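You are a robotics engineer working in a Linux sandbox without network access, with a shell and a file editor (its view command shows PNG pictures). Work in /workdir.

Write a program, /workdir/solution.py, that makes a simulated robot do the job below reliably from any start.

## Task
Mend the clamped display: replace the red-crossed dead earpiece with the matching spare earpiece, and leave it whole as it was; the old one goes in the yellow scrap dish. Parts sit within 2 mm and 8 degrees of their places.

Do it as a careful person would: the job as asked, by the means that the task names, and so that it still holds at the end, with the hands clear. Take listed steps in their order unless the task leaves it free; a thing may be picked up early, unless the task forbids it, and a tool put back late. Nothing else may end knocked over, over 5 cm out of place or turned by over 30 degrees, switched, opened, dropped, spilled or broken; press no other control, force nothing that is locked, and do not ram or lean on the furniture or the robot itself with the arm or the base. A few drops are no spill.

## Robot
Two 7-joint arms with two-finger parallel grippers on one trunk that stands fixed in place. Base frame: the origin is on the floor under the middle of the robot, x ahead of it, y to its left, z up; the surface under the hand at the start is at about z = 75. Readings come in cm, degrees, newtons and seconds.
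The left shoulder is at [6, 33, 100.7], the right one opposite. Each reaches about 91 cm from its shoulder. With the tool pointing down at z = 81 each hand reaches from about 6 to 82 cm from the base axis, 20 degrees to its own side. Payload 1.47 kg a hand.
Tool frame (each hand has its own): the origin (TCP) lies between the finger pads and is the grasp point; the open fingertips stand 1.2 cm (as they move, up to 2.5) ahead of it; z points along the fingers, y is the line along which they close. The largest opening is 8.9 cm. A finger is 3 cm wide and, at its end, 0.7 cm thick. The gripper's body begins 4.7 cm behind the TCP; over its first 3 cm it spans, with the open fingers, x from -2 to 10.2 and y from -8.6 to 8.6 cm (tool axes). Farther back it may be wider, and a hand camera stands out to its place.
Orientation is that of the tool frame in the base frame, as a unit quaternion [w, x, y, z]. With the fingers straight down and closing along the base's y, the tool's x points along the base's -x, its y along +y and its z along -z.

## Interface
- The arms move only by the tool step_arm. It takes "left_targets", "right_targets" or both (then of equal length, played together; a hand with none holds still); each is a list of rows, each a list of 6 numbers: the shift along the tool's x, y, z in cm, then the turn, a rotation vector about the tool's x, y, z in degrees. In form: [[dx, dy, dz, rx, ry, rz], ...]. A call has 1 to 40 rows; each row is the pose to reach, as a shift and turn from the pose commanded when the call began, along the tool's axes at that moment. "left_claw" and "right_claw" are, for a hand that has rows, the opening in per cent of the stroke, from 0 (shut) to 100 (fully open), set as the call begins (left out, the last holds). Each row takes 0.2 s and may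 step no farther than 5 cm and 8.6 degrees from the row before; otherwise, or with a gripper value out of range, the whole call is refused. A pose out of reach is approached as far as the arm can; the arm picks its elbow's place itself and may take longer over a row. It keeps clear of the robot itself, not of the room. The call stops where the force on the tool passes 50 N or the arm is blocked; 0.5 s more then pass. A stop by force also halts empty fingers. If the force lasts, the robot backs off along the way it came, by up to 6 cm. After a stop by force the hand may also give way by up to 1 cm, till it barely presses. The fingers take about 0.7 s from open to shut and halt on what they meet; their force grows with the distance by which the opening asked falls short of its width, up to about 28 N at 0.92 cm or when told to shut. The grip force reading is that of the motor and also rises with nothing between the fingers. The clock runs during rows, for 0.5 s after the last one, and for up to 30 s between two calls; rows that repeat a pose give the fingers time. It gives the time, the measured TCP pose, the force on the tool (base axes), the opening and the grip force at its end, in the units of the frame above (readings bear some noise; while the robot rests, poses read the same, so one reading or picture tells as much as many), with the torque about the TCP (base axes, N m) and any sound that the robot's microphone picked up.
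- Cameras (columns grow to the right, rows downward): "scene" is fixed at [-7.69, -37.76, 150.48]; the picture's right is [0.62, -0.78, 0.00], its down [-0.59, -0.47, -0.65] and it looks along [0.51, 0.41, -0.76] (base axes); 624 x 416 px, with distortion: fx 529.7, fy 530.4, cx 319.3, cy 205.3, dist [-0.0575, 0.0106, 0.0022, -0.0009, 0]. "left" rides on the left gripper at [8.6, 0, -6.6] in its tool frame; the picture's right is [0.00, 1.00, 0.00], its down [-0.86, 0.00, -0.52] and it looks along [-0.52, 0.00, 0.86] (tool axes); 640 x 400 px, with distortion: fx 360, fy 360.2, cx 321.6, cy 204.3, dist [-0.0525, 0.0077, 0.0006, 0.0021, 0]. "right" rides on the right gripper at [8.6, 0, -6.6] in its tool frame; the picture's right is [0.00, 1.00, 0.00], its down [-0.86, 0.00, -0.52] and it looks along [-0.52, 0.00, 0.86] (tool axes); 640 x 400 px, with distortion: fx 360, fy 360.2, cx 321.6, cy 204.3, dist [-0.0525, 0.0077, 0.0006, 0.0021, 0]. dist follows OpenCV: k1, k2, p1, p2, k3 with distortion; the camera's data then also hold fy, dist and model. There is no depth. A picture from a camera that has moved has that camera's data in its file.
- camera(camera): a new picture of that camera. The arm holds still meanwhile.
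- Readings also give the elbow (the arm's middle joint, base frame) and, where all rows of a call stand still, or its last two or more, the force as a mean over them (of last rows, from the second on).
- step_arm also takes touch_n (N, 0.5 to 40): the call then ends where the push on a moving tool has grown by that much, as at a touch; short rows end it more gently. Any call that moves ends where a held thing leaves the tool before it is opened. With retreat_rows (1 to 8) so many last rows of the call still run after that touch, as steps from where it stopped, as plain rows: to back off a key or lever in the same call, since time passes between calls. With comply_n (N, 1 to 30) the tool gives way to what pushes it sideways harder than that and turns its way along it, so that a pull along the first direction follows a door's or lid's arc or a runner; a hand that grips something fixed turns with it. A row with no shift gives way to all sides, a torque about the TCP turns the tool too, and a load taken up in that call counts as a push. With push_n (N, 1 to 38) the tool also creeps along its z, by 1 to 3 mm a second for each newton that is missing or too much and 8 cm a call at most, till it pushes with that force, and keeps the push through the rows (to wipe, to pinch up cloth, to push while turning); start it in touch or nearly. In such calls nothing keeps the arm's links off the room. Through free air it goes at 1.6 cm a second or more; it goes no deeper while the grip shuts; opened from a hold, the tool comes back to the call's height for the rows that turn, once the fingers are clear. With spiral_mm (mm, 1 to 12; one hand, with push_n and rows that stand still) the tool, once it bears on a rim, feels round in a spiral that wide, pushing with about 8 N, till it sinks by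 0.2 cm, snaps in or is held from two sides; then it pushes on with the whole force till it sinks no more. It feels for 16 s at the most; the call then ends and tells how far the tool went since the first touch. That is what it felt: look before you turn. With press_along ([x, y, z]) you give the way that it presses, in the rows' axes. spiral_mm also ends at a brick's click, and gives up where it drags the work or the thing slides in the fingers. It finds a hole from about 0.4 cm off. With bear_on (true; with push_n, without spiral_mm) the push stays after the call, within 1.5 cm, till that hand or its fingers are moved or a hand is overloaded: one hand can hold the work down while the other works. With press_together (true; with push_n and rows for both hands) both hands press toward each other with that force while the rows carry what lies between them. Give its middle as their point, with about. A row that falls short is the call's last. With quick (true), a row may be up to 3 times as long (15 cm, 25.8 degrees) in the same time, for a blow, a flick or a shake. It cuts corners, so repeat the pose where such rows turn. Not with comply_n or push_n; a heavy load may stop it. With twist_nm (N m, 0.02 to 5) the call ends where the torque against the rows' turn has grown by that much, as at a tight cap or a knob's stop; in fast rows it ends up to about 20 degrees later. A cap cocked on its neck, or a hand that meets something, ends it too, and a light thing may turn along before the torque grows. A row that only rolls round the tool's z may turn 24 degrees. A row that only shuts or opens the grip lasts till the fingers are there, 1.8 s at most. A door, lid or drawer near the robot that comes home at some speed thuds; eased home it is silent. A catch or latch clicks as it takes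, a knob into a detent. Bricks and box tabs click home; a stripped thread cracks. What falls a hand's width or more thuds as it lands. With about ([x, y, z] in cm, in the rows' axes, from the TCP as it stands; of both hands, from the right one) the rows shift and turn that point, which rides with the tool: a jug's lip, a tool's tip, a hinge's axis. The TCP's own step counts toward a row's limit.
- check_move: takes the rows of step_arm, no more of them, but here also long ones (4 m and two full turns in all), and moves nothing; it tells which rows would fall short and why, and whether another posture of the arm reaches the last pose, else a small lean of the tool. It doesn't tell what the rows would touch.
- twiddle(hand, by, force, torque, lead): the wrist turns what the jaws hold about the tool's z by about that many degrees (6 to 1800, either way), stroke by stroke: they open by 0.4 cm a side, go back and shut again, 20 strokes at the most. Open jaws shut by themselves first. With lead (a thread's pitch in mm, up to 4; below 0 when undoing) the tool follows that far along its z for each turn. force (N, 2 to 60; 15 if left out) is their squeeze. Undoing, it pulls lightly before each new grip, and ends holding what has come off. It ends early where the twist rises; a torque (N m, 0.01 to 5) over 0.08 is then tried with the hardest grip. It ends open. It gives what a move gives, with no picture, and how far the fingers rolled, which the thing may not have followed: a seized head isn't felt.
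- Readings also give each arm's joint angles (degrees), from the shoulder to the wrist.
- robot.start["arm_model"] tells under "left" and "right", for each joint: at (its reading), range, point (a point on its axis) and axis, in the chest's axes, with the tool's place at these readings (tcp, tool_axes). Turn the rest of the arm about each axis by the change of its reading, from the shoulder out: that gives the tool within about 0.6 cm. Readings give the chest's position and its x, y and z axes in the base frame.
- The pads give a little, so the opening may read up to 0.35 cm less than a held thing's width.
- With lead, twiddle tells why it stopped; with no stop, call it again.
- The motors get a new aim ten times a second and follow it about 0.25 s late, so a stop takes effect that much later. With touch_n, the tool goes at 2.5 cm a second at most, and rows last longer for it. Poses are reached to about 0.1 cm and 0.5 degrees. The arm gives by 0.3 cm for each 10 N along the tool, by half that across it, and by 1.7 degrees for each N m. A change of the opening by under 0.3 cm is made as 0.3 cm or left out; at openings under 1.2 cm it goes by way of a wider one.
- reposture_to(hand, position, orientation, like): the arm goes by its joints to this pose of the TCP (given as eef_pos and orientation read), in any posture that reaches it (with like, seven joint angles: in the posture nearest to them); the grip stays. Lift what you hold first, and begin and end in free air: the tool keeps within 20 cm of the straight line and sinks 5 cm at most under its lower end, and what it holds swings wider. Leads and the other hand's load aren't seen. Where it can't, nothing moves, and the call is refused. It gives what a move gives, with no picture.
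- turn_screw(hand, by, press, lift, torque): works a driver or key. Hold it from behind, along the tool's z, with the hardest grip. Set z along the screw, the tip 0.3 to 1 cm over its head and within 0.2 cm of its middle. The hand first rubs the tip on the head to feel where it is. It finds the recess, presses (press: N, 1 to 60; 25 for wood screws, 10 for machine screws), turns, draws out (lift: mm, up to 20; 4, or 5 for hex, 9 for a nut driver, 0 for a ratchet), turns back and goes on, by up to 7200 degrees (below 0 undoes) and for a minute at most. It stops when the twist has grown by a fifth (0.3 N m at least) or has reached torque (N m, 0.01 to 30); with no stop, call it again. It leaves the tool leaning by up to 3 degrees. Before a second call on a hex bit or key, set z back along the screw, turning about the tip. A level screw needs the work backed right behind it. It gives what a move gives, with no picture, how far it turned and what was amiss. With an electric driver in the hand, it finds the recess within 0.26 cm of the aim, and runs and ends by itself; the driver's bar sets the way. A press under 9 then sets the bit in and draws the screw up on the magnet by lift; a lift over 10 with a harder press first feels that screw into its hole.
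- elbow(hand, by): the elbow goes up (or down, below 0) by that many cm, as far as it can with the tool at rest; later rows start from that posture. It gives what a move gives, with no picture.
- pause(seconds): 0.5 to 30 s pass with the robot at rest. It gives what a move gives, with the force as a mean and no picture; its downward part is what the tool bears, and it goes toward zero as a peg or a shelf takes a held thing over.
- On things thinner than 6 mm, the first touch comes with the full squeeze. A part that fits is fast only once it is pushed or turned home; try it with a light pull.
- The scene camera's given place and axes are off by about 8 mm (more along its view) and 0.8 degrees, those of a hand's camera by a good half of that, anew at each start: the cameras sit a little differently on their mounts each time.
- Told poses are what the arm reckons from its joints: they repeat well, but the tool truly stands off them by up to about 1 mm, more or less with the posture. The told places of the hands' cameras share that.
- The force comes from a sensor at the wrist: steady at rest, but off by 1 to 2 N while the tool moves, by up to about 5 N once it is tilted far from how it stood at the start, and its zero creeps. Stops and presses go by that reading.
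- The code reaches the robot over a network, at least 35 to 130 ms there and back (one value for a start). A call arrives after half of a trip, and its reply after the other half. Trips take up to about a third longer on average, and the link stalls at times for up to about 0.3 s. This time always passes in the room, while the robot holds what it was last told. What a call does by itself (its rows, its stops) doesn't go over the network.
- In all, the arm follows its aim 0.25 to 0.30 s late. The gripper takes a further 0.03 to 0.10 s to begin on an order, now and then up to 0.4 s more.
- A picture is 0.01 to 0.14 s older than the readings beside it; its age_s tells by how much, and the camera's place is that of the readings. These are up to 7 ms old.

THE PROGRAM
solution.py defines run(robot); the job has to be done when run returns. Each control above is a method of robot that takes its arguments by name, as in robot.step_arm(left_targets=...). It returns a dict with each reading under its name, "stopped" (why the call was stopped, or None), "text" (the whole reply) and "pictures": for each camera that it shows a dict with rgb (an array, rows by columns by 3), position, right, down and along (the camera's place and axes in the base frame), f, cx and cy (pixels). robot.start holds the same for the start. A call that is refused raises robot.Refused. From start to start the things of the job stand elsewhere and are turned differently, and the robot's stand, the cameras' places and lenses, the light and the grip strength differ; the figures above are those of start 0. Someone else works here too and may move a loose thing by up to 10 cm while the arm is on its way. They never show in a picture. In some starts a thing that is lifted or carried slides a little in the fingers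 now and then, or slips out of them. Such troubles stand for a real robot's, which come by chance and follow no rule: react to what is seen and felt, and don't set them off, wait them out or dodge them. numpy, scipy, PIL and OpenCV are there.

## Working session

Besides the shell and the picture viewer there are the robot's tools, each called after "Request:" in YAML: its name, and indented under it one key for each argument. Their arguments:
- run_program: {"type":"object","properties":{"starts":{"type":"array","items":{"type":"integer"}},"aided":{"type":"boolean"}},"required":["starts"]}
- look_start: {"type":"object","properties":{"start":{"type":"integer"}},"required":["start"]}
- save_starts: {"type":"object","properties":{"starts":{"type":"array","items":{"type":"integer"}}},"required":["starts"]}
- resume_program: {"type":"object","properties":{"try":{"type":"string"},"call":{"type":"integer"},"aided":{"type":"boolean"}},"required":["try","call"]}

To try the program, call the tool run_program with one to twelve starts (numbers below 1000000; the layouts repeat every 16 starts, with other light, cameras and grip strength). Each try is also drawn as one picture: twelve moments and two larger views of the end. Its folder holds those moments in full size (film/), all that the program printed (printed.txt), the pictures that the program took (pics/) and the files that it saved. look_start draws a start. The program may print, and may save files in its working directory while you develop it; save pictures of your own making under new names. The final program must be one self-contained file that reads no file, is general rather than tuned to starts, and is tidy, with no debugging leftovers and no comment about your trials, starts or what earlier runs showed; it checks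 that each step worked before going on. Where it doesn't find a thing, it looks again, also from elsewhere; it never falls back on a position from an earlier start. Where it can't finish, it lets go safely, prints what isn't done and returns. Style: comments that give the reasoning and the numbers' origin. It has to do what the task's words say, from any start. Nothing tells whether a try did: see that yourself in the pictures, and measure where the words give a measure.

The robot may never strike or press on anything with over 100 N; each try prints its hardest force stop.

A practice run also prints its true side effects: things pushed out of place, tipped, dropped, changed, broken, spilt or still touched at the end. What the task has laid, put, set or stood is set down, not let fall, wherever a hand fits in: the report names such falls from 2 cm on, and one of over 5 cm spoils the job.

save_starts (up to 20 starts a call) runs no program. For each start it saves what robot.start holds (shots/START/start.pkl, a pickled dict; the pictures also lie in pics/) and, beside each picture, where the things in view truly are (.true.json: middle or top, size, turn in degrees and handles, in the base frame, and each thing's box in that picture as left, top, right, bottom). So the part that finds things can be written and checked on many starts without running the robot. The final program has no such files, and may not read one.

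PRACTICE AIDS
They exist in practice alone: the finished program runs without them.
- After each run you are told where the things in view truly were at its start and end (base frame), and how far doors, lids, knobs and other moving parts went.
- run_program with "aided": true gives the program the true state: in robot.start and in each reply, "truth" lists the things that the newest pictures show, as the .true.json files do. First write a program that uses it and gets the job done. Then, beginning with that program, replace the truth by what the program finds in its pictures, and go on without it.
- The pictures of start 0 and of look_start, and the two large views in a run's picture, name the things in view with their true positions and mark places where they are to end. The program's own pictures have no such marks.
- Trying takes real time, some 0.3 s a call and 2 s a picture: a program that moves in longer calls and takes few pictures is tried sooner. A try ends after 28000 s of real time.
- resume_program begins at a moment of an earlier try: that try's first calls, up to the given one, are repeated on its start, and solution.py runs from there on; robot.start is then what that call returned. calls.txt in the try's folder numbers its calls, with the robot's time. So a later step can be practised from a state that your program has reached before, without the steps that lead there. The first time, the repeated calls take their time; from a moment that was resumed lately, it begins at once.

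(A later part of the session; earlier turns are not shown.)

```bash
cd /workdir; ls; wc -l src/*.py; cat src/motion.py
```

```text
__pycache__
pics
runs
shots
solution.py
src
start0
tmp
  132 src/core.py
   62 src/debug.py
   43 src/h_dead.py
   18 src/inject.py
  493 src/motion.py
  347 src/vision.py
 1095 total


# ---------------------------------------------------------------- the hand

STROKE = 8.9
WIDE = 5.3      # opening for looking: the fingers are out of the way, yet still short enough to clear everything
DOWN = np.diag([-1.0, 1.0, -1.0])
# A frame between the fingertips that is level when they point down. Nearly shut, they touch 2.49 past the TCP.
TIPS = Pose((0, 0, 2.49), DOWN)


class Stuck(Exception):
    """A step can't be done."""


def tool_pose(readings, side):
    w, x, y, z = readings[side + "_orientation"]
    return Pose(readings[side + "_eef_pos"], Rotation.from_quat([x, y, z, w]).as_matrix())


def rows_between(start, goal, step):
    """Rows for step_arm along a straight line, at most step cm and 8 degrees apart."""
    change = start.inverse * goal
    whole = np.r_[change.p, Rotation.from_matrix(change.R).as_rotvec(degrees=True)]
    count = int(np.clip(np.ceil(max(np.linalg.norm(whole[:3]) / step, np.linalg.norm(whole[3:]) / 8)), 1, 36))
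    return [(whole * (i + 1) / count).tolist() for i in range(count)]


class Hand:
    """The right hand and its camera, in the base frame."""

    def __init__(self, robot):
        self.robot, self.readings = robot, robot.start
        self.latched = False    # whether the last sound was a part snapping in, rather than popping out
        self.gain = 1.0         # white balance
        picture = robot.start["pictures"]["right"]
        axes = Rotation.from_matrix(np.c_[picture["right"], picture["down"], picture["along"]]).as_matrix()
        self.mount = self.tool.inverse * Pose(picture["position"], axes)

    @property
    def tool(self):
        return tool_pose(self.readings, "right")

    @property
    def opening(self):
        return self.readings["right_grip_width"]

    def step(self, rows, opening=None, **limits):
        """Play rows; tells whether the call was stopped on the way."""
        if opening is not None:
            limits["right_claw"] = float(100 * opening / STROKE)
        self.readings = self.robot.step_arm(right_targets=rows, **limits)
        for sound in re.findall("snap|pop", "".join(re.findall("heard:.*", self.readings["text"]))):
            self.latched = sound == "snap"
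        return bool(self.readings["stopped"])

    def set_opening(self, opening):
        self.step([[0] * 6] * 2, opening)

    def photograph(self):
        """A view whose pose is in the tool's frame."""
        return View(self.robot.camera(camera="right")["pictures"]["right"], self.mount, self.opening, self.gain)

    def view(self):
        view = self.photograph()
        view.mask_fingers()
        view.pose = self.tool * view.pose
        return view

    def calibrate(self):
        """Find where the camera sits from how it sees the fingers at two openings; tells whether that worked.

        Its given place is off by some 0.5 cm, five times the play in the pockets.
        """
        sights = []
        for opening in (WIDE, 2.0):
            self.set_opening(opening)
            sights.append((self.photograph(), finger_edges(self.opening)))

        doubt, shifts = [0.6, 0.6, 0.6, 0.4, 0.4, 0.4], (0, -0.4, 0.4, -0.8, 0.8, -1.2, 1.2)
        fingers, _ = best_fit(sights, [Pose(self.mount.R @ [a, b, 0]) for a in shifts for b in shifts], doubt, (12, 8, 4, 2))
        fingers, share = best_fit(sights, [fingers], doubt, (3, 2, 2))
        if share < 0.8:
            return False
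        self.mount = fingers.inverse * self.mount
        return True


# ---------------------------------------------------------------- the job

ATTEMPTS = 8
SEAT = Pose()
# Heights of the fingertips. Nothing around the clamp stands higher than 0.8.
SCAN, LOOK = 14.0, 2.3
HOVER = 0.7        # over a part's top
FARTHEST = 7.0      # beyond this x the hand would come near the machines behind the clamp
# The bracket waits on the free table to the left. The camera tumbles if it falls far, so it waits on the
# display's shield; it lies at the far side there, which leaves the near side as a lane for the dead earpiece.
# Each has a second place, in case the first is taken.
RESTS = {BRACKET: (Pose.level((0.5, 7.0, TABLE), -90), Pose.level((0.5, 12.5, TABLE), -90)),
         CAMERA: (Pose((4.3, -6.0, SHIELD)), Pose((4.3, -9.5, SHIELD)))}
ON_SHIELD = Pose((-1.5, -5.0, SHIELD))
IN_DISH = Pose((-1.2, 1.0, DISH_FLOOR - TABLE))     # centres the earpiece with its flex


def distance(a, b):
    return np.linalg.norm((a.p - b.p)[:2])


def on_clamp(point):
    return -3.9 < point[0] < 5.1 and -13.8 < point[1] < 2.8


def corner_heights(part, pose):
    return pose([(x, side * part.width / 2, 0) for x in part.body for side in (-1, 1)])[:, 2]


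def grip_on(part, pose, choice=0):
    """Where the fingertips go to take a part: beside its body, at the height of its lowest corner."""
    x, y, _ = pose((part.grips[choice], 0, part.height / 2))
    return Pose.level((x, y, corner_heights(part, pose).min()), pose.yaw)


def near_seat(part, pose):
    """Whether a part reaches into the room that the fingers and the earpiece's flex need around the seat."""
    return (abs(pose(part.edges[:, :3])[:, :2]) < [4.5, 3.0]).all(1).any()


def in_pocket(part, pose):
    """Whether a part lies in its seat. Of the 0.2 and 8 degrees allowed, a quarter is kept for measuring error."""
    centred = np.linalg.norm((pose(part.middle) - part.middle)[:2]) < 0.15 and abs(pose.yaw) < 6
    # On the pocket's wall a corner stands 0.15 high; a part that snaps in waits as high until it is pressed.
    return centred and (part.snaps or corner_heights(part, pose).max() < 0.1)


class Repair:
    def __init__(self, robot):
        self.robot, self.hand = robot, Hand(robot)
        self.clamp = Pose()     # in the base frame
        self.held = None        # the part in the fingers
        self.in_hand = None     # its pose in the fingertips' frame
        self.waiting = []       # the parts that have been set aside
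        # Where to look first: where each thing was last seen or put. The mat is in front of the clamp,
        # and the dish to the right of it.
        self.places = {BRACKET: SEAT, CAMERA: SEAT, DEAD: SEAT, SPARE: Pose((-9, 0, BESIDE)), DISH: Pose((-4, -22, TABLE))}
        # Points that parts pass on the way to or from the seat, so that they aren't carried over other things.
        self.lanes = {DEAD: [ON_SHIELD, Pose((-1.5, -15.5, 0))], CAMERA: [Pose((0, -4.5, 0))],
                      BRACKET: [Pose.level((0, 0, 0), -90)]}

    # -------- moving

    @property
    def tips(self):
        return self.clamp.inverse * self.hand.tool * TIPS

    def go(self, tips, step=3.0, opening=None, **limits):
        """Move the fingertips in a straight line, pointing down; tells whether something stopped them."""
        goal = Pose.level(self.clamp(tips.p), self.clamp.yaw + tips.yaw) * TIPS.inverse
        rows = rows_between(self.hand.tool, goal, step)
        return self.hand.step(rows + rows[-1:], opening, **limits)

    def travel(self, tips, opening=None):
        """Go somewhere with an empty hand, above everything."""
        if self.tips.p[2] < LOOK - 0.3:
            self.go(self.tips.at_height(LOOK))
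        self.swivel(tips.yaw)
        self.go(tips.at_height(max(tips.p[2], LOOK)), opening=opening)
        if tips.p[2] < LOOK:
            self.go(tips, step=1.0, touch_n=6)

    def swivel(self, yaw):
        """The wrist's range ends some 60 degrees to the left, so lead turns that would pass it the other way."""
        now, then = (wrap(angle + 125) - 125 for angle in (self.tips.yaw, yaw))
        if abs(then - now) > 170:
            self.go(Pose.level(self.tips.p, (now + then) / 2))

    def line_up(self, tips):
        """The joints move in steps worth up to 0.1 at the tips: nudge sideways until they land within 0.045."""
        for _ in range(10):
            if distance(self.tips, tips) < 0.045:
                break
            miss = (tips.p - self.tips.p) * [1, 1, 0]
            self.hand.step([[*(0.6 * self.hand.tool.R.T @ self.clamp.R @ miss).tolist(), 0, 0, 0]] * 2)

    def lower(self, tips, slack):
        """Feel down to a pose and up to slack below it; gives how far above the pose the fingertips stopped."""
        self.go(tips.at_height(tips.p[2] + 0.5), step=0.3, touch_n=4)
        for _ in range(3):      # the force reading wavers in motion, so feel again after a touch that came early
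            touched = self.go(tips.at_height(tips.p[2] - slack), step=0.06, touch_n=1.5)
            if not touched or self.tips.p[2] < tips.p[2] + 0.2:
                break
        return self.tips.p[2] - tips.p[2]

    # -------- looking

    def look(self):
        """A view whose pose is in the clamp's frame. Where it shows most of the clamp, that frame is renewed."""
        view = self.hand.view()
        seen = fit([(view, CLAMP.edges)], self.clamp, [0.3, 0.3, 0.3, 0.6, 0.6, 0.6], (9, 6, 4, 3, 2))
        if support(view, CLAMP.edges, seen) > 0.8:
            self.clamp = seen
        view.pose = self.clamp.inverse * view.pose
        return view

    def look_at(self, point):
        """A close view of a point. The camera looks down 4 behind the fingers."""
        self.travel(Pose((min(point[0] + 4, FARTHEST), point[1], LOOK)), WIDE)
        return self.look()

    def note(self, thing, pose):
        """Remember a find; of two turns that look alike, take the one nearer to the last."""
        change = pose.yaw - self.places[thing].yaw
        self.places[thing] = pose * Pose.level((0, 0, 0), wrap(change, thing.period) - change)
        return self.places[thing]

    def scan(self, thing):
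        """Search from above, first over the thing's last place and then around it."""
        x, y, _ = self.places[thing].p
        for dx, dy in ((1, 0), (-7, 0), (9, 0), (-3, 14), (-3, -14), (-15, 0), (7, 14), (7, -14)):
            self.travel(Pose((min(x + dx, FARTHEST), y + dy, SCAN)), WIDE)
            pose = detect(self.look(), thing, self.tips.p, 15)
            if pose:
                return self.note(thing, pose)
        raise Stuck(f"the {thing.name} is nowhere to be seen")

    def find(self, part):
        """Get a close view with the part in its middle; gives the view and the part's pose."""
        for aside in np.resize((0, 2, -2), ATTEMPTS):       # glare and cover change with the viewpoint
            last = self.places[part]
            view = self.look_at(last([part.grips[0], aside, 0]))
            pose = detect(view, part, last(part.middle), 6)
            if not pose:
                self.scan(part)
            elif distance(self.note(part, pose), last) < 2:
                return view, self.places[part]
        raise Stuck(f"the {part.name} doesn't show clearly")

    def measure(self, part):
        """Look at the part, then again with the open fingers over it; gives its pose, with height and tilt.

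        If the two views disagree, the part was moved in between, and it starts over.
        """
        for _ in range(ATTEMPTS):
            far, pose = self.find(part)
            grip = grip_on(part, pose)
            self.travel(grip.at_height(pose(part.middle)[2] + HOVER), part.width + 0.8)
            sights = [(far, part.edges), (self.look(), part.edges)]
            # One view leaves the distance unsure, so the guesses lie along its line of sight.
            ray = pose(part.middle) - far.pose.p
            guesses = [Pose(pose.p + stretch * ray, pose.R) for stretch in (0, -0.04, 0.04)]
            both, share = best_fit(sights, guesses, [0.5, 0.5, 0.5, 6, 6, 5], (9, 6, 4, 3, 2, 2), 0.4)
            if share > 0.7:
                return self.note(part, both)
        raise Stuck(f"the {part.name} can't be measured")

    # -------- handling

    def holding(self):
        """Whether the part is still between the fingers; without it they shut 0.55 further."""
        if self.held and abs(self.hand.opening - self.held.width) > 0.25:
            self.release()
        return self.held is not None

    def pick(self, part, pose):
        """Take the part from under the open fingers; tells whether they hold it.

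        The pads end 0.2 above the fingertips and the parts are thin, so the tips have to rest on what the part
        lies on. A spare's rib is narrower than the spare; there they stop level with its foot.
        """
        for choice, x in enumerate(part.grips):
            grip = grip_on(part, pose, choice)
            on_rib = not on_clamp(grip.p) and grip.p[2] > MAT + 0.35
            if choice:
                self.travel(grip.at_height(LOOK))
            self.go(grip.at_height(self.tips.p[2]))
            self.lower(grip, 0.0 if on_rib else 0.5)
            between = np.clip([x - 1.6, x + 1.6], *part.body).mean()      # the fingers are 3.2 wide
            if self.tips.p[2] < pose((between, 0, part.height / 2))[2]:
                break
        else:
            self.slide_clear(part, pose)
            return False
        self.hand.set_opening(part.width - 0.55)
        seen = self.tips.inverse * pose     # closing centres the part and squares it up, but leaves its pitch
        self.held, self.in_hand = part, Pose(seen.p * [1, 0, 1], turn([0, -np.degrees(np.arcsin(seen.R[2, 0])), 0]))
        if self.holding():
            self.go(self.tips.at_height(part.clearance), step=0.25)
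        return self.holding()

    def slide_clear(self, part, pose):
        """Drag a part away from what a finger has come down on, by the shut fingertips on its top."""
        grip = grip_on(part, pose)

        def feel(sideways, height):
            spot = grip * Pose((0, sideways, height))
            self.go(self.tips.at_height(LOOK))
            self.go(spot.at_height(LOOK), opening=0)
            return self.lower(spot, 0.3)

        # Shut, the fingertips are 1.4 across. They feel which side is lower, and keep to that side on the part.
        side = min((-1, 1), key=lambda side: feel(side * (part.width / 2 + 1), 0))
        feel(side * 0.4, part.height)
        self.hand.step([[0, side * shift, 0, 0, 0, 0] for shift in np.linspace(0.2, 1.6, 8)], push_n=3)
        self.go(self.tips.at_height(LOOK + 0.3))

    def tips_for(self, place):
        """Where the fingertips are when the held part's foot is at a place."""
        body = self.in_hand([(x, 0, 0) for x in self.held.body])
        return place * Pose((np.mean(self.held.body) - body[:, 0].mean(), -body[:, 1].mean(), max(0, -body[:, 2].min())))

    def carry(self, place):
        """Take the held part over a place, low and slowly; tells whether it is still held."""
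        tips = self.tips_for(place).at_height(self.held.clearance)
        self.swivel(tips.yaw)
        if self.go(tips, step=1.0) and self.holding():
            raise Stuck(f"something is in the way of the {self.held.name}")
        return self.holding()

    def check_grip(self):
        """See where the part is in the fingers now: it may have slid along them."""
        sights = [(self.look(), self.held.edges)]
        guesses = [self.tips * Pose((slide, 0, 0)) * self.in_hand for slide in (0, -0.3, 0.3, -0.6, 0.6)]
        pose, share = best_fit(sights, guesses, [0.4, 0.05, 0.08, 0.5, 3, 0.7], least_shown=0.2)
        seen = self.tips.inverse * pose
        # The fingers' shadow takes some of its edges. The squeeze lifts a part by up to 0.2, which looks like a slide.
        if share > 0.6 and distance(seen, self.in_hand) > 0.2:
            self.in_hand = seen

    def put(self, place):
        """Set the held part down at a place under the hand and let go, unless something there is in the way."""
        tips = self.tips_for(place)
        short = self.lower(tips, 0.5)
        if not self.holding():
            return
        if short > 0.8:     # more than a pocket is deep: the part would fall from here
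            self.go(self.tips.at_height(max(self.held.clearance, self.tips.p[2] + 0.3)), step=0.25)
            return
        if place is SEAT:
            self.line_up(tips)
        self.release()

    def deliver(self, *places):
        """Bring the held part to the first of these places that is free, unless it slips on the way."""
        if near_seat(self.held, self.tips * self.in_hand) != (places[0] is SEAT):
            for point in self.lanes.get(self.held, []):
                if not self.carry(point):
                    return
        for place in places:
            if self.holding() and self.carry(place):
                if place is SEAT:
                    self.check_grip()
                self.put(place)
        if self.holding():
            raise Stuck(f"there is no room to set the {self.held.name} down")

    def release(self):
        self.places[self.held] = self.tips * self.in_hand
        self.hand.set_opening(self.held.width + 0.8)
        self.held = None

    def press(self, part):
        """Push a part home with the shut fingers; tells whether it was heard to snap in and still lies right."""
        top = Pose((part.grips[0], 0, part.height))
        self.go(top.at_height(part.height + 0.9), opening=0)
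        self.lower(top, 0.4)
        self.hand.step([[0] * 6] * 8, push_n=20)
        self.go(top.at_height(LOOK + 0.7))      # the push leaves the aim 0.7 under the tool
        return self.hand.latched and in_pocket(part, self.measure(part))

    # -------- the steps

    def find_clamp(self):
        left = tool_pose(self.robot.start, "left")
        self.robot.step_arm(left_targets=rows_between(left, Pose((35, 33, 108), left.R), 4))     # out of the way
        # With the elbow out to the side the wrist is at the end of its range over the bench, so choose the posture.
        self.hand.readings = self.robot.reposture_to(hand="right", position=[44, -15, 103], orientation=[0, 0, 1, 0],
                                                     like=[24, 1, -2, 115, 0, 64, -158])
        for x, y in ((44, -15), (36, -15), (54, -15), (48, 5), (48, -35)):
            self.go(Pose((x, y, 100.5)))
            clamp = detect(self.hand.view(), CLAMP, (x + 6, y), 28, least=0.7)     # from afar; checked from close by below
            if clamp:
                break
        else:
            raise Stuck("the clamp is nowhere to be seen")
        self.clamp = Pose.level([*clamp.p[:2], CLAMP.levels[0]], clamp.yaw)
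        for spot in ((-3, 11, 3), (-3, 17, 4), (-12, 20, 4)):      # bare table, for the fingers to stand out against
            self.travel(Pose(spot))
            if self.hand.calibrate():
                break
        else:
            raise Stuck("the fingers don't show clearly enough to aim them")
        self.travel(Pose((5, -3, 5)), WIDE)
        view = self.hand.view()
        clamp = detect(view, CLAMP, self.clamp(CLAMP.middle), 3)
        if not clamp:
            raise Stuck("the clamp doesn't show clearly")
        self.clamp = clamp
        grey = view.mean_colour(self.clamp(SHIELD_MIDDLE))
        self.hand.gain = grey.mean() / grey

    def find_supplies(self):
        """Make sure of the spare and the dish before anything is taken apart."""
        self.lanes[SPARE] = [self.scan(SPARE) * Pose((5, 0, 0))]      # straight off the end of its rib
        self.scan(DISH)

    def set_aside(self, part):
        for _ in range(ATTEMPTS):
            if not near_seat(part, self.find(part)[1]):
                return
            if self.pick(part, self.measure(part)):
                self.deliver(*RESTS[part])
        raise Stuck(f"the {part.name} doesn't come away")

    def take_off(self, part):
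        self.set_aside(part)
        self.waiting.append(part)

    def clear_seat(self):
        """Set aside again any waiting part that someone has moved next to the seat."""
        if self.waiting:
            view = self.look_at(SEAT.p)
            for part in self.waiting:
                pose = detect(view, part, SEAT.p, 6)
                if pose and near_seat(part, pose):
                    self.set_aside(part)

    def nudge_dish(self, spot):
        """Make room for the fingers: push the dish 3 away from a spot (in its frame), from inside; gives its new pose."""
        axis = np.argmax(abs(spot) - DISH_RIM)
        to_wall = DISH_RIM[axis] - 0.3 - (1.6, 0.9)[axis]       # less the wall and half of the shut fingers
        middle = self.places[DISH] * Pose((0, 0, DISH_FLOOR - TABLE + 0.6))
        self.travel(middle, opening=0)
        self.go(middle * Pose(-np.sign(spot[axis]) * (to_wall + 3) * np.eye(3)[axis]), step=0.5, touch_n=5)
        return self.scan(DISH)

    def scrap(self):
        """Lay the dead earpiece in the dish. If that has been moved meanwhile, the next round sees it."""
        nudged = False
        for _ in range(ATTEMPTS):
            dish = self.scan(DISH)
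            spot = dish.inverse(self.places[DEAD](DEAD.middle))[:2]
            if not nudged and -1.5 < max(abs(spot) - DISH_RIM) < 4:     # it has slipped close to the rim
                dish, nudged = self.nudge_dish(spot), True
            _, pose = self.find(DEAD)
            if (abs((dish.inverse * pose)(DEAD.edges[:, :3])[:, :2]) < DISH_RIM).all():
                return
            self.clear_seat()
            square = dish * Pose.level((0, 0, 0), wrap(dish.yaw, 90) - dish.yaw)    # along whichever side is nearer to x
            if self.pick(DEAD, self.measure(DEAD)):
                self.deliver(square * IN_DISH, ON_SHIELD)
        raise Stuck("the dead earpiece doesn't get into the dish")

    def install(self, part):
        """Put a part in its seat, and press it home if it is one that snaps in."""
        if part in self.waiting:
            self.waiting.remove(part)
        for _ in range(ATTEMPTS):
            self.hand.latched = False
            self.clear_seat()
            if not self.pick(part, self.measure(part)):
                continue
            self.deliver(SEAT)
            if in_pocket(part, self.measure(part)) and (not part.snaps or self.press(part)):
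                return
        raise Stuck(f"the {part.name} doesn't go home")

    def withdraw(self):
        """Set down whatever is still held, and lift the hand clear."""
        if self.holding():
            self.go(self.tips.at_height(TABLE - 0.3), step=0.1, touch_n=2)
            self.release()
        self.go(self.tips.at_height(max(self.tips.p[2], SCAN)))


def run(robot):
    job = Repair(robot)
    steps = [("find the clamp", job.find_clamp),
             ("find the spare and the dish", job.find_supplies),
             ("take off the bracket", lambda: job.take_off(BRACKET)),
             ("take out the selfie camera", lambda: job.take_off(CAMERA)),
             ("lay the dead earpiece in the dish", job.scrap),
             ("put in the spare earpiece", lambda: job.install(SPARE)),
             ("press the selfie camera back in", lambda: job.install(CAMERA)),
             ("press the bracket back on", lambda: job.install(BRACKET))]
    for number, (_, step) in enumerate(steps):
        try:
            step()
        except (Stuck, robot.Refused) as reason:
            print(f"Stopped: {reason}. Not done: " + "; ".join(name for name, _ in steps[number:]) + ".")
            break
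    else:
        print("The earpiece is replaced.")
    job.withdraw()
```

```bash
cd /workdir; cat src/vision.py; cat tmp/build.sh; cat src/debug.py; cat src/inject.py
```

```text
"""Swap the dead earpiece of a clamped display for the matching spare.

The earpiece lies under the selfie camera's flex, and both lie under a bracket. So the bracket
and the camera come off, the earpieces are swapped, and the two go back and are pressed home.

The right hand does all of it, guided by its own camera. The pockets leave 0.1 cm of play, which
is no more than the arm's own error. Therefore the fingers and the parts are both measured against
the clamp within one picture, and each move of a part is checked by a look and redone if it failed.

Lengths are in cm and angles in degrees. Places are in the clamp's frame: the origin is on the floor
of the display under the bracket's middle, x points away from the robot, y to its left, z up.
"""
import re
from dataclasses import dataclass, replace

import cv2
import numpy as np
from scipy.spatial.transform import Rotation


# ---------------------------------------------------------------- frames and pictures

def turn(rotvec):
    return Rotation.from_rotvec(rotvec, degrees=True).as_matrix()


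def wrap(angle, period=360):
    return (angle + period / 2) % period - period / 2


class Pose:
    """A rigid frame: its origin p, and its axes as the columns of R."""

    def __init__(self, p=(0, 0, 0), R=np.eye(3)):
        self.p, self.R = np.array(p, float), np.array(R, float)

    @staticmethod
    def level(p, yaw=0.0):
        return Pose(p, turn([0, 0, yaw]))

    def __mul__(self, other):
        return Pose(self(other.p), self.R @ other.R)

    def __call__(self, points):
        return np.asarray(points, float) @ self.R.T + self.p

    def at_height(self, z):
        return Pose([*self.p[:2], z], self.R)

    @property
    def inverse(self):
        return Pose(-self.R.T @ self.p, self.R.T)

    @property
    def yaw(self):
        return np.degrees(np.arctan2(self.R[1, 0], self.R[0, 0]))

    @property
    def tilt(self):
        return np.degrees(np.arccos(np.clip(self.R[2, 2], -1, 1)))


def finger_length(opening):
    """How far past the TCP the pads' lower edges are seen; the fingers swing back as they open."""
    return np.interp(opening, [0, 1.3, 2.7, 3.6, 5.3, 8.9], [2.1, 2.195, 2.185, 2.125, 1.915, 0.915])


class View:
    """A picture of the hand camera. Its pose (x right, y down, z ahead) starts out in the tool's frame."""

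    def __init__(self, picture, mount, opening, gain=1.0):
        self.rgb = cv2.GaussianBlur((picture["rgb"] * gain).astype(np.float32), (0, 0), 0.7)
        self.pose, self.opening = mount, opening
        self.focal = np.array([picture["f"], picture.get("fy", picture["f"])])
        self.centre = np.array([picture["cx"], picture["cy"]])
        self.dist = picture.get("dist", np.zeros(5))
        self.usable = np.zeros(self.rgb.shape[:2], np.uint8)
        self.usable[3:-3, 3:-3] = 1

    def mask_fingers(self):
        """Rule out what the fingers cover: they are 3.2 wide, 0.7 thick at the tip and 2 thick 6 further back."""
        for side in (-1, 1):
            corners = np.array([(x, side * (self.opening / 2 + out), finger_length(self.opening) - back)
                                for x in (-1.6, 1.6) for out, back in ((0, 0), (0.7, 0), (0, 6), (2, 6))])
            cv2.fillConvexPoly(self.usable, cv2.convexHull(self.project(corners).round().astype(np.int32)), 0)

    def project(self, points):
        c = (points - self.pose.p) @ self.pose.R
        depth = np.maximum(c[..., 2], 1e-3)
        x, y = np.clip(c[..., 0] / depth, -1.5, 1.5), np.clip(c[..., 1] / depth, -1.5, 1.5)
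        k1, k2, p1, p2, k3 = self.dist
        r2 = x * x + y * y
        s = 1 + r2 * (k1 + r2 * (k2 + r2 * k3))
        bent = [x * s + 2 * p1 * x * y + p2 * (r2 + 2 * x * x), y * s + 2 * p2 * x * y + p1 * (r2 + 2 * y * y)]
        return np.stack(bent, -1) * self.focal + self.centre

    def shows(self, uv):
        column, row = np.moveaxis(np.clip(uv.round(), 0, np.array(self.usable.shape[::-1]) - 1).astype(int), -1, 0)
        return self.usable[row, column] > 0

    def colour(self, uv):
        """Colours at a two-dimensional array of pixel places."""
        return cv2.remap(self.rgb, uv.astype(np.float32), None, cv2.INTER_CUBIC, borderMode=cv2.BORDER_REPLICATE)

    def mean_colour(self, points):
        return self.colour(self.project(points)[None])[0].mean(0)


# ---------------------------------------------------------------- what the things look like

# An edge's contrast weighs red, green and blue. The sum is higher on the edge's left, which is the
# inside of a box or disc. EITHER stands for an outline whose background may be lighter or darker.
LIGHT = np.array([1, 1, 1]) / 3
WARM = np.array([0.5, 0, -0.5])
YELLOW = np.array([0.25, 0.25, -0.7])
STEEL = np.array([-0.4, 0, 1])      # bare metal is bluer than wood and lighter than black plastic
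EITHER = np.zeros(3)


def line(a, b, contrast, count=6, trim=0.1):
    """Samples of a straight edge, as rows of point, direction and contrast."""
    a, b = np.array(a, float), np.array(b, float)
    length = np.linalg.norm(b - a)
    along = (b - a) / length
    return np.array([np.r_[a + s * along, along, contrast] for s in np.linspace(trim, length - trim, count)])


def box(x0, x1, y0, y1, z, contrast, sides="rfln", spacing=0.25, trim=0.1):
    """Samples of a level rectangle's right, far, left and near sides."""
    ends = {"r": ((x0, y0), (x1, y0)), "f": ((x1, y0), (x1, y1)), "l": ((x1, y1), (x0, y1)), "n": ((x0, y1), (x0, y0))}
    return np.vstack([line((*a, z), (*b, z), contrast, max(2, round(np.hypot(*np.subtract(a, b)) / spacing)), trim)
                      for a, b in (ends[side] for side in sides)])


def disc(x, y, z, radius, contrast, count):
    a = np.arange(count) * 2 * np.pi / count
    return np.array([np.r_[x + radius * c, y + radius * s, z, -s, c, 0, contrast] for c, s in zip(np.cos(a), np.sin(a))])


def patch(x0, x1, y0, y1, z):
    return np.array([(x, y, z) for x in np.linspace(x0, x1, 4) for y in np.linspace(y0, y1, 3)])


def finger_edges(opening):
    """The dark fingers' tips and outer sides, on the face that the camera sees (tool frame)."""
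    x, y, z = 1.6, opening / 2 + 0.7, finger_length(opening)
    return np.vstack([line((x, y, z), (x, y - 0.45, z), -LIGHT, 5), line((x, 0.45 - y, z), (x, -y, z), -LIGHT, 5),
                      line((x, y, z - 1.3), (x, y, z), -LIGHT, 8), line((x, -y, z), (x, -y, z - 1.3), -LIGHT, 8)])


TABLE, DISH_FLOOR, MAT, SHIELD = -1.73, -1.33, -1.43, 0.03
BESIDE = -1.2       # midway between the table and the mat's ribs (-0.73), on which the spares lie


@dataclass(eq=False)
class Thing:
    """A model. A part's frame is the clamp's while the part is in its seat, so its foot is at z = 0."""
    name: str
    edges: np.ndarray
    tints: list             # (points, least, most): bounds on their (red - green) / (red + green)
    levels: tuple = (0.0, BESIDE)   # heights that its foot may stand at
    period: float = 360             # it looks the same when turned by this much
    cell: float = 0.08              # step of the search for it
    width: float = 0.0              # across the fingers
    height: float = 0.0
    grips: tuple = (0.0,)           # where along x the fingers' middle goes; the later ones if there is no room
    clearance: float = 0.0          # height that it is carried at
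    body: tuple = (0.0, 0.0)        # from where to where along x it can be gripped
    snaps: bool = False             # whether it has to be pressed home

    @property
    def middle(self):
        return self.edges[:, :3].mean(0)


GREY = (-0.06, 0.06)

# All sizes were measured on the things themselves, in close pictures from known places.
SHIELD_MIDDLE = patch(-1, 0.5, -11, -8.5, SHIELD)
CLAMP = Thing("clamp", np.vstack([
    box(-2.21, 3.41, -11.55, -3.11, 0.035, LIGHT, spacing=0.3),             # the display's metal shield
    box(-3.77, 4.945, -13.7, 2.64, -0.37, -WARM, "rl", 0.6, 0.4),           # the blue plate's ends
    box(-3.77, 4.945, -3.5, 2.64, -0.37, -WARM, "fn", 0.75, 0.4),           # its sides, clear of the jaws
    box(-3.73, -2.83, -10.02, -4.03, 0.1, WARM, "f", 0.5, 0.2)]),           # the near orange jaw
    [], levels=(75 - TABLE,), period=180, cell=0.25)
DISH_RIM = (2.9, 4.2)
DISH = Thing("scrap dish", np.vstack([
    box(-2.9, 2.9, -4.2, 4.2, 1.6, YELLOW, spacing=0.7, trim=0.8),          # the rim, outside and inside
    box(-2.6, 2.6, -3.9, 3.9, 1.6, -LIGHT, spacing=0.7, trim=0.8)]),
    [], levels=(TABLE,), period=180, cell=0.15)
BRACKET = Thing("bracket", np.vstack([
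    box(-2.1, 2.1, -0.885, 0.885, 0.745, STEEL, "rl", 0.35),
    box(-2.1, 2.1, -0.885, 0.885, 0.745, STEEL, "fn", 0.15)]),
    [(patch(-1.4, 1.4, -0.6, 0.6, 0.745), *GREY)],
    period=180, width=1.77, height=0.745, grips=(0, -2.2, 2.2), clearance=1.4, body=(-2.1, 2.1), snaps=True)
# The camera is held by the fingers' far end, so that they stay clear of the earpiece next to it.
CAMERA = Thing("selfie camera", np.vstack([
    disc(-1.505, 0, 0.57, 0.34, -LIGHT, 12)[2:-1],                          # the lens, but for where the flex begins
    box(-1.98, -1.05, -0.46, 0.46, 0.53, EITHER, "rl", 0.2),                # its cube
    box(-1.05, 0.38, -0.3, 0.3, 0.63, EITHER, "rfl", 0.17)]),               # the brown flex
    [(patch(-0.8, 0.1, -0.12, 0.12, 0.58), 0.08, 0.45), (patch(-1.65, -1.4, -0.12, 0.12, 0.57), -0.2, 0.08)],
    cell=0.06, width=0.92, height=0.6, grips=(-2.5,), clearance=0.6, body=(-1.98, -1.05), snaps=True)
# Of the spares, only the matching one has the dead one's plate, dots and connector.
EARPIECE = np.vstack([
    box(-0.65, 1.68, -0.565, 0.252, 0.45, LIGHT, "fln", 0.2),               # the bright plate
    box(-0.65, 1.68, -0.565, 0.252, 0.45, EITHER, "r", 0.3),
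    disc(2.645, 0.137, 0.4, 0.23, LIGHT, 10),                               # the two sensors
    disc(2.167, -0.26, 0.305, 0.124, -LIGHT, 4),
    box(2.67, 3.31, -2.57, -2.065, 0.32, EITHER, "rfl")])                   # the connector
CROSS = patch(0.4, 0.6, -0.2, -0.1, 0.45)
DEAD = Thing("dead earpiece", EARPIECE, [(CROSS, 0.09, 1)],
             width=1.2, height=0.45, grips=(0.65, -1.4, 1.9), clearance=0.95, body=(-0.85, 1.75))
SPARE = replace(DEAD, name="spare earpiece", tints=[(CROSS, *GREY)])


# ---------------------------------------------------------------- finding them in pictures

def find_edges(view, edges, pose, reach):
    """For each sample, the strongest fitting step within reach pixels across its edge, and its height."""
    uv = view.project(pose(edges[:, :3]))
    along = view.project(pose(edges[:, :3] + 0.01 * edges[:, 3:6])) - uv
    along /= np.linalg.norm(along, axis=1, keepdims=True) + 1e-9
    across = np.c_[along[:, 1], -along[:, 0]]
    offsets = np.arange(-reach - 1, reach + 1.01, 0.5)
    profile = sum(view.colour((uv + k * along)[:, None] + offsets[:, None] * across[:, None]) for k in (-1, 0, 1)) / 3
    step = profile[:, 2:] - profile[:, :-2]
    signed = edges[:, 6:].any(1)[:, None]
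    step = np.where(signed, np.einsum("nsc,nc->ns", step, edges[:, 6:]), np.sqrt((step ** 2).mean(2)))
    best = step[:, 1:-1].argmax(1) + 1
    a, b, c = (step[np.arange(len(best)), best + k] for k in (-1, 0, 1))
    peak = offsets[best + 1] + 0.5 * np.clip(0.5 * (a - c) / np.minimum(a - 2 * b + c, -1e-6), -1, 1)
    return uv + peak[:, None] * across, across, b * ((b >= a) & (b >= c) & view.shows(uv))


def fit(sights, guess, doubt, reaches=(6, 4, 3, 2, 2)):
    """The pose that lays the edges onto the pictures; sights is a list of (view, edges).

    doubt tells how far the guess may be off: along x, y and z, then turned about them.
    """
    def moved(d):
        return Pose(guess.p + d[:3], turn(d[3:]) @ guess.R)

    def misses(d):
        pose = moved(d)
        return np.concatenate([((view.project(pose(edges[:, :3])) - uv) * across).sum(1)
                               for (view, edges), (uv, across, _) in zip(sights, matches)])

    d, stiffness = np.zeros(6), 1 / np.array(doubt, float) ** 2
    for reach in reaches:
        matches = [find_edges(view, edges, moved(d), reach) for view, edges in sights]
        found = np.concatenate([height for *_, height in matches]) > 2     # grey levels per pixel; below is grain
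        J = np.stack([misses(d + 1e-4 * e) - misses(d) for e in np.eye(6)], 1) / 1e-4
        for _ in range(4):
            miss = misses(d)
            weight = found / (1 + (miss / max(0.5, reach / 4)) ** 2) / 0.5 ** 2    # edges are good to 0.5 pixel
            d = d - np.linalg.solve(J.T @ (J * weight[:, None]) + np.diag(stiffness), J.T @ (weight * miss) + stiffness * d)
    return moved(d)


def support(view, edges, pose, least_shown=0.6):
    """The share of the samples in sight that have an edge within a pixel; 0 if too few are in sight."""
    expected = view.project(pose(edges[:, :3]))
    shown = view.shows(expected)
    uv, _, height = find_edges(view, edges, pose, 2)
    good = (height > 2) & (np.linalg.norm(uv - expected, axis=1) < 1)
    return good[shown].mean() if shown.mean() >= least_shown else 0.0


def tints_agree(view, thing, pose):
    for points, least, most in thing.tints:
        red, green, _ = view.mean_colour(pose(points))
        if not least < (red - green) / (red + green + 1) < most:
            return False
    return True


def candidates(view, thing, around, span, lean=(0, 0, 0), count=5):
    """The best poses within span of a point, by sliding the model over the picture as seen from above.

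    The model is tipped by the rotation vector lean.
    """
    edges, middle, cell = thing.edges, thing.middle, thing.cell
    centre = np.add(around, [0, 0, middle[2]])
    ray = centre - view.pose.p
    flatten = np.c_[np.eye(2), -ray[:2] / ray[2]]       # along the line of sight, onto the level of the centre
    inner, margin = int(span / cell), int(np.linalg.norm(flatten, 2) * np.linalg.norm(edges[:, :3] - middle, axis=1).max() / cell) + 2
    steps = np.arange(-inner - margin, inner + margin + 1) * cell
    x, y = np.meshgrid(centre[0] + steps, centre[1] + steps, indexing="ij")
    uv = view.project(np.dstack([x, y, np.full_like(x, centre[2])]))
    slopes = np.array(np.gradient(cv2.GaussianBlur(view.colour(uv), (0, 0), 1), axis=(0, 1)))
    # Only a slope's direction counts, so light and shade don't matter; the 2 keeps grain from counting.
    slopes *= (view.shows(uv) / (np.sqrt((slopes ** 2).sum(0).mean(2)) + 2))[..., None]
    answers, size = {}, 2 * inner + 1
    best, best_yaw = np.zeros((size, size), np.float32), np.zeros((size, size))
    for yaw in np.arange(-thing.period / 2, thing.period / 2, 6):
        to_plane, total = flatten @ turn([0, 0, yaw]) @ turn(lean), np.zeros_like(best)
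        for edge in edges:
            i, j = margin + np.round(to_plane @ (edge[:3] - middle) / cell).astype(int)
            heading = round(np.degrees(np.arctan2(*(to_plane @ edge[3:6])[::-1])) / 22.5) % 16
            key = (heading, *edge[6:])
            if key not in answers:
                rise = np.tensordot(turn([0, 0, 22.5 * heading])[:2, 1], slopes, 1)
                strength = np.sqrt((rise ** 2).mean(2))
                answer = np.clip(2 * rise @ edge[6:], -strength, strength) if edge[6:].any() else strength
                answers[key] = answer.astype(np.float32)
            total += answers[key][i:i + size, j:j + size]
        best_yaw[total > best] = yaw
        best = np.maximum(best, total)
    peaks = np.argwhere((best > 0) & (best == cv2.dilate(best, np.ones((9, 9), np.uint8))))
    for i, j in peaks[np.argsort(-best[tuple(peaks.T)])[:count]]:
        yield Pose.level([x[margin + i, 0], y[0, margin + j], centre[2]], best_yaw[i, j]) * Pose(R=turn(lean)) * Pose(-middle)


def best_fit(sights, guesses, doubt, reaches=(6, 4, 3, 2, 2), least_shown=0.6):
    """The best supported of the fits from several guesses, and its support. Near ties go to the earlier guess."""
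    best, best_share = None, -1.0
    for guess in guesses:
        pose = fit(sights, guess, doubt, reaches)
        share = min(support(view, edges, pose, least_shown) for view, edges in sights)
        if share > best_share + 0.03:
            best, best_share = pose, share
        if best_share > 0.97:
            break
    return best, best_share


# A part that has fallen may be propped on a rim or an edge, by its flex or by an end.
LEANS = ((35, 0, 0), (-35, 0, 0), (0, 28, 0), (0, -28, 0))


def detect(view, thing, around, span, least=0.8):
    """The thing's pose if the picture shows it within span of a point (x, y), else None.

    It has to have the least share of its edges: mostly, true finds have over 0.9 and lookalikes under 0.75.
    """
    def search(lift, lean, doubt):
        guesses = [guess for level in thing.levels for guess in candidates(view, thing, [*around[:2], level + lift], span, lean)]
        fits = [best_fit([(view, thing.edges)], [guess], doubt) for guess in guesses]
        # A smaller lookalike fits as if it were farther away, under the table.
        return [(pose, share) for pose, share in fits if pose.p[2] > min(thing.levels) - 1 and tints_agree(view, thing, pose)]

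    finds = search(0, (0, 0, 0), [0.5, 0.5, 0.4, 2, 2, 10])
    if thing.width and all(share < 0.9 for _, share in finds):
        for lean in LEANS:      # these fits are freer, so they are trusted less
            finds += [(pose, share - 0.05) for pose, share in search(0.2, lean, [0.7, 0.7, 0.6, 15, 15, 10])]
    pose, share = max(finds, key=lambda find: find[1], default=(None, 0))
    return pose if share > least else None
cd /workdir
cat src/vision.py src/motion.py > tmp/clean.py
if [ "$1" = clean ]; then cp tmp/clean.py solution.py; else cat tmp/clean.py src/debug.py > solution.py; fi
python3 -m py_compile solution.py && wc -l solution.py


# ======== development log
import pickle as _pk, time as _time
np.set_printoptions(precision=2, suppress=True, linewidth=200)
_LOG = open('log.txt', 'w'); _N = [0]; _J = []; _C = [0]
def _log(*a): print(*a, file=_LOG, flush=True)
def _f(x):
    if isinstance(x, Pose):
        rv = Rotation.from_matrix(turn([0, 0, -x.yaw]) @ x.R).as_rotvec(degrees=True)
        return f"<{x.p[0]:.2f},{x.p[1]:.2f},{x.p[2]:.2f} y{x.yaw:.1f} r{rv[0]:.1f} p{rv[1]:.1f}>"
    if isinstance(x, Thing): return x.name
    if isinstance(x, View): return 'view'
    if isinstance(x, tuple): return ' '.join(map(_f, x))
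    return str(x)
def _trace(owner, name, enter=False):
    old = getattr(owner, name)
    def new(*a, **k):
        if enter: _log('>>', name, _f(a[1:]))
        r = old(*a, **k)
        _log('  <', name, _f(a[1:]), '=', _f(r), *(['in_hand', _f(a[0].in_hand)] if name in ('pick', 'check_grip') else []))
        return r
    setattr(owner, name, new)
for _n in 'nudge_dish scan find measure pick slide_clear carry check_grip put press'.split(): _trace(Repair, _n)
for _n in 'set_aside scrap install find_clamp'.split(): _trace(Repair, _n, True)
_trace(Hand, 'calibrate')
_step = Hand.step
def _s(self, rows, opening=None, **k):
    r = _step(self, rows, opening, **k); R = self.readings; _C[0] += 1
    txt = [l[:17] if 'changed by' in l else l[:160] for l in R['text'].split('\n') if not l.startswith(('left_', 'right_', 'time', 'chest', 'truth', 'right joints'))]
    _log(f"      {R['time_s']:.1f} n{len(rows)}", _f(_J[0].tips), 'F', R['right_force'], 'w', R['right_grip_width'], k or '', txt or '')
    return r
Hand.step = _s
_init = Repair.__init__
def _i(self, robot): _init(self, robot); _J.append(self)
Repair.__init__ = _i
_photo = Hand.photograph
def _p(self):
    P = self.robot.camera(camera='right')['pictures']['right']; _N[0] += 1
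    t = self.tool; m = self.mount; c = _J[0].clamp
    cv2.imwrite(f'v{_N[0]:03d}.png', P['rgb'][:, :, ::-1])
    _pk.dump(dict({k: v for k, v in P.items() if k != 'rgb'}, tool=(t.p, t.R), mount=(m.p, m.R), clamp=(c.p, c.R), w=self.opening, gain=self.gain), open(f'v{_N[0]:03d}.pkl', 'wb'))
    _log('    pic', _N[0])
    return View(P, self.mount, self.opening, self.gain)
Hand.photograph = _p
_support = support; _S = []
def support(*a):
    r = _support(*a); _S.append(r); return r
_look = Repair.look
def _l(self):
    v = _look(self); _log('    clamp', _f(self.clamp), round(_S[-1], 2)); return v
Repair.look = _l
_detect = detect
def detect(*a, **k):
    _S.clear(); r = _detect(*a, **k); _log('    detect', a[1].name, _f(r), np.sort(_S)[::-1][:4]); return r
_bf = best_fit; _B = []
def best_fit(*a, **k):
    r = _bf(*a, **k); _B.append(r[1]); return r
for _n in ('measure', 'check_grip'):
    def _m(self, *a, _old=getattr(Repair, _n)):
        r = _old(self, *a); _log('    share', round(_B[-1], 2)); return r
    setattr(Repair, _n, _m)


# ======== practice only: let go on purpose somewhere along a carry
_rng = []; _dropped = set(); _carry = Repair.carry; _stepname = ['']
def _c(self, place):
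    if not _rng: _rng.append(np.random.default_rng(int(self.robot.start['pictures']['right']['rgb'].sum()) + 1))
    key = (self.held.name, self.held in self.waiting or self.held is SPARE or self.places[DEAD].p[1] < -10)
    if key not in _dropped and _rng[0].random() < CHANCE[self.held.name[:3]]:
        _dropped.add(key)
        a, b = self.tips, self.tips_for(place).at_height(self.held.clearance); k = _rng[0].uniform(0.05, 0.95)
        at = lambda k: Pose.level(a.p + k * (b.p - a.p), a.yaw + k * wrap(b.yaw - a.yaw))
        self.go(at(k), step=1.0)
        _log('    INJECT left the tool', self.held.name, _f(self.tips)); print('drop', self.held.name[:3], '%.1f,%.1f' % tuple(self.tips.p[:2]), end='; ')
        self.go(at(min(1, k + .2)), step=1.0, opening=self.held.width + 0.5)
        self.release()
        return False
    return _carry(self, place)
Repair.carry = _c
```

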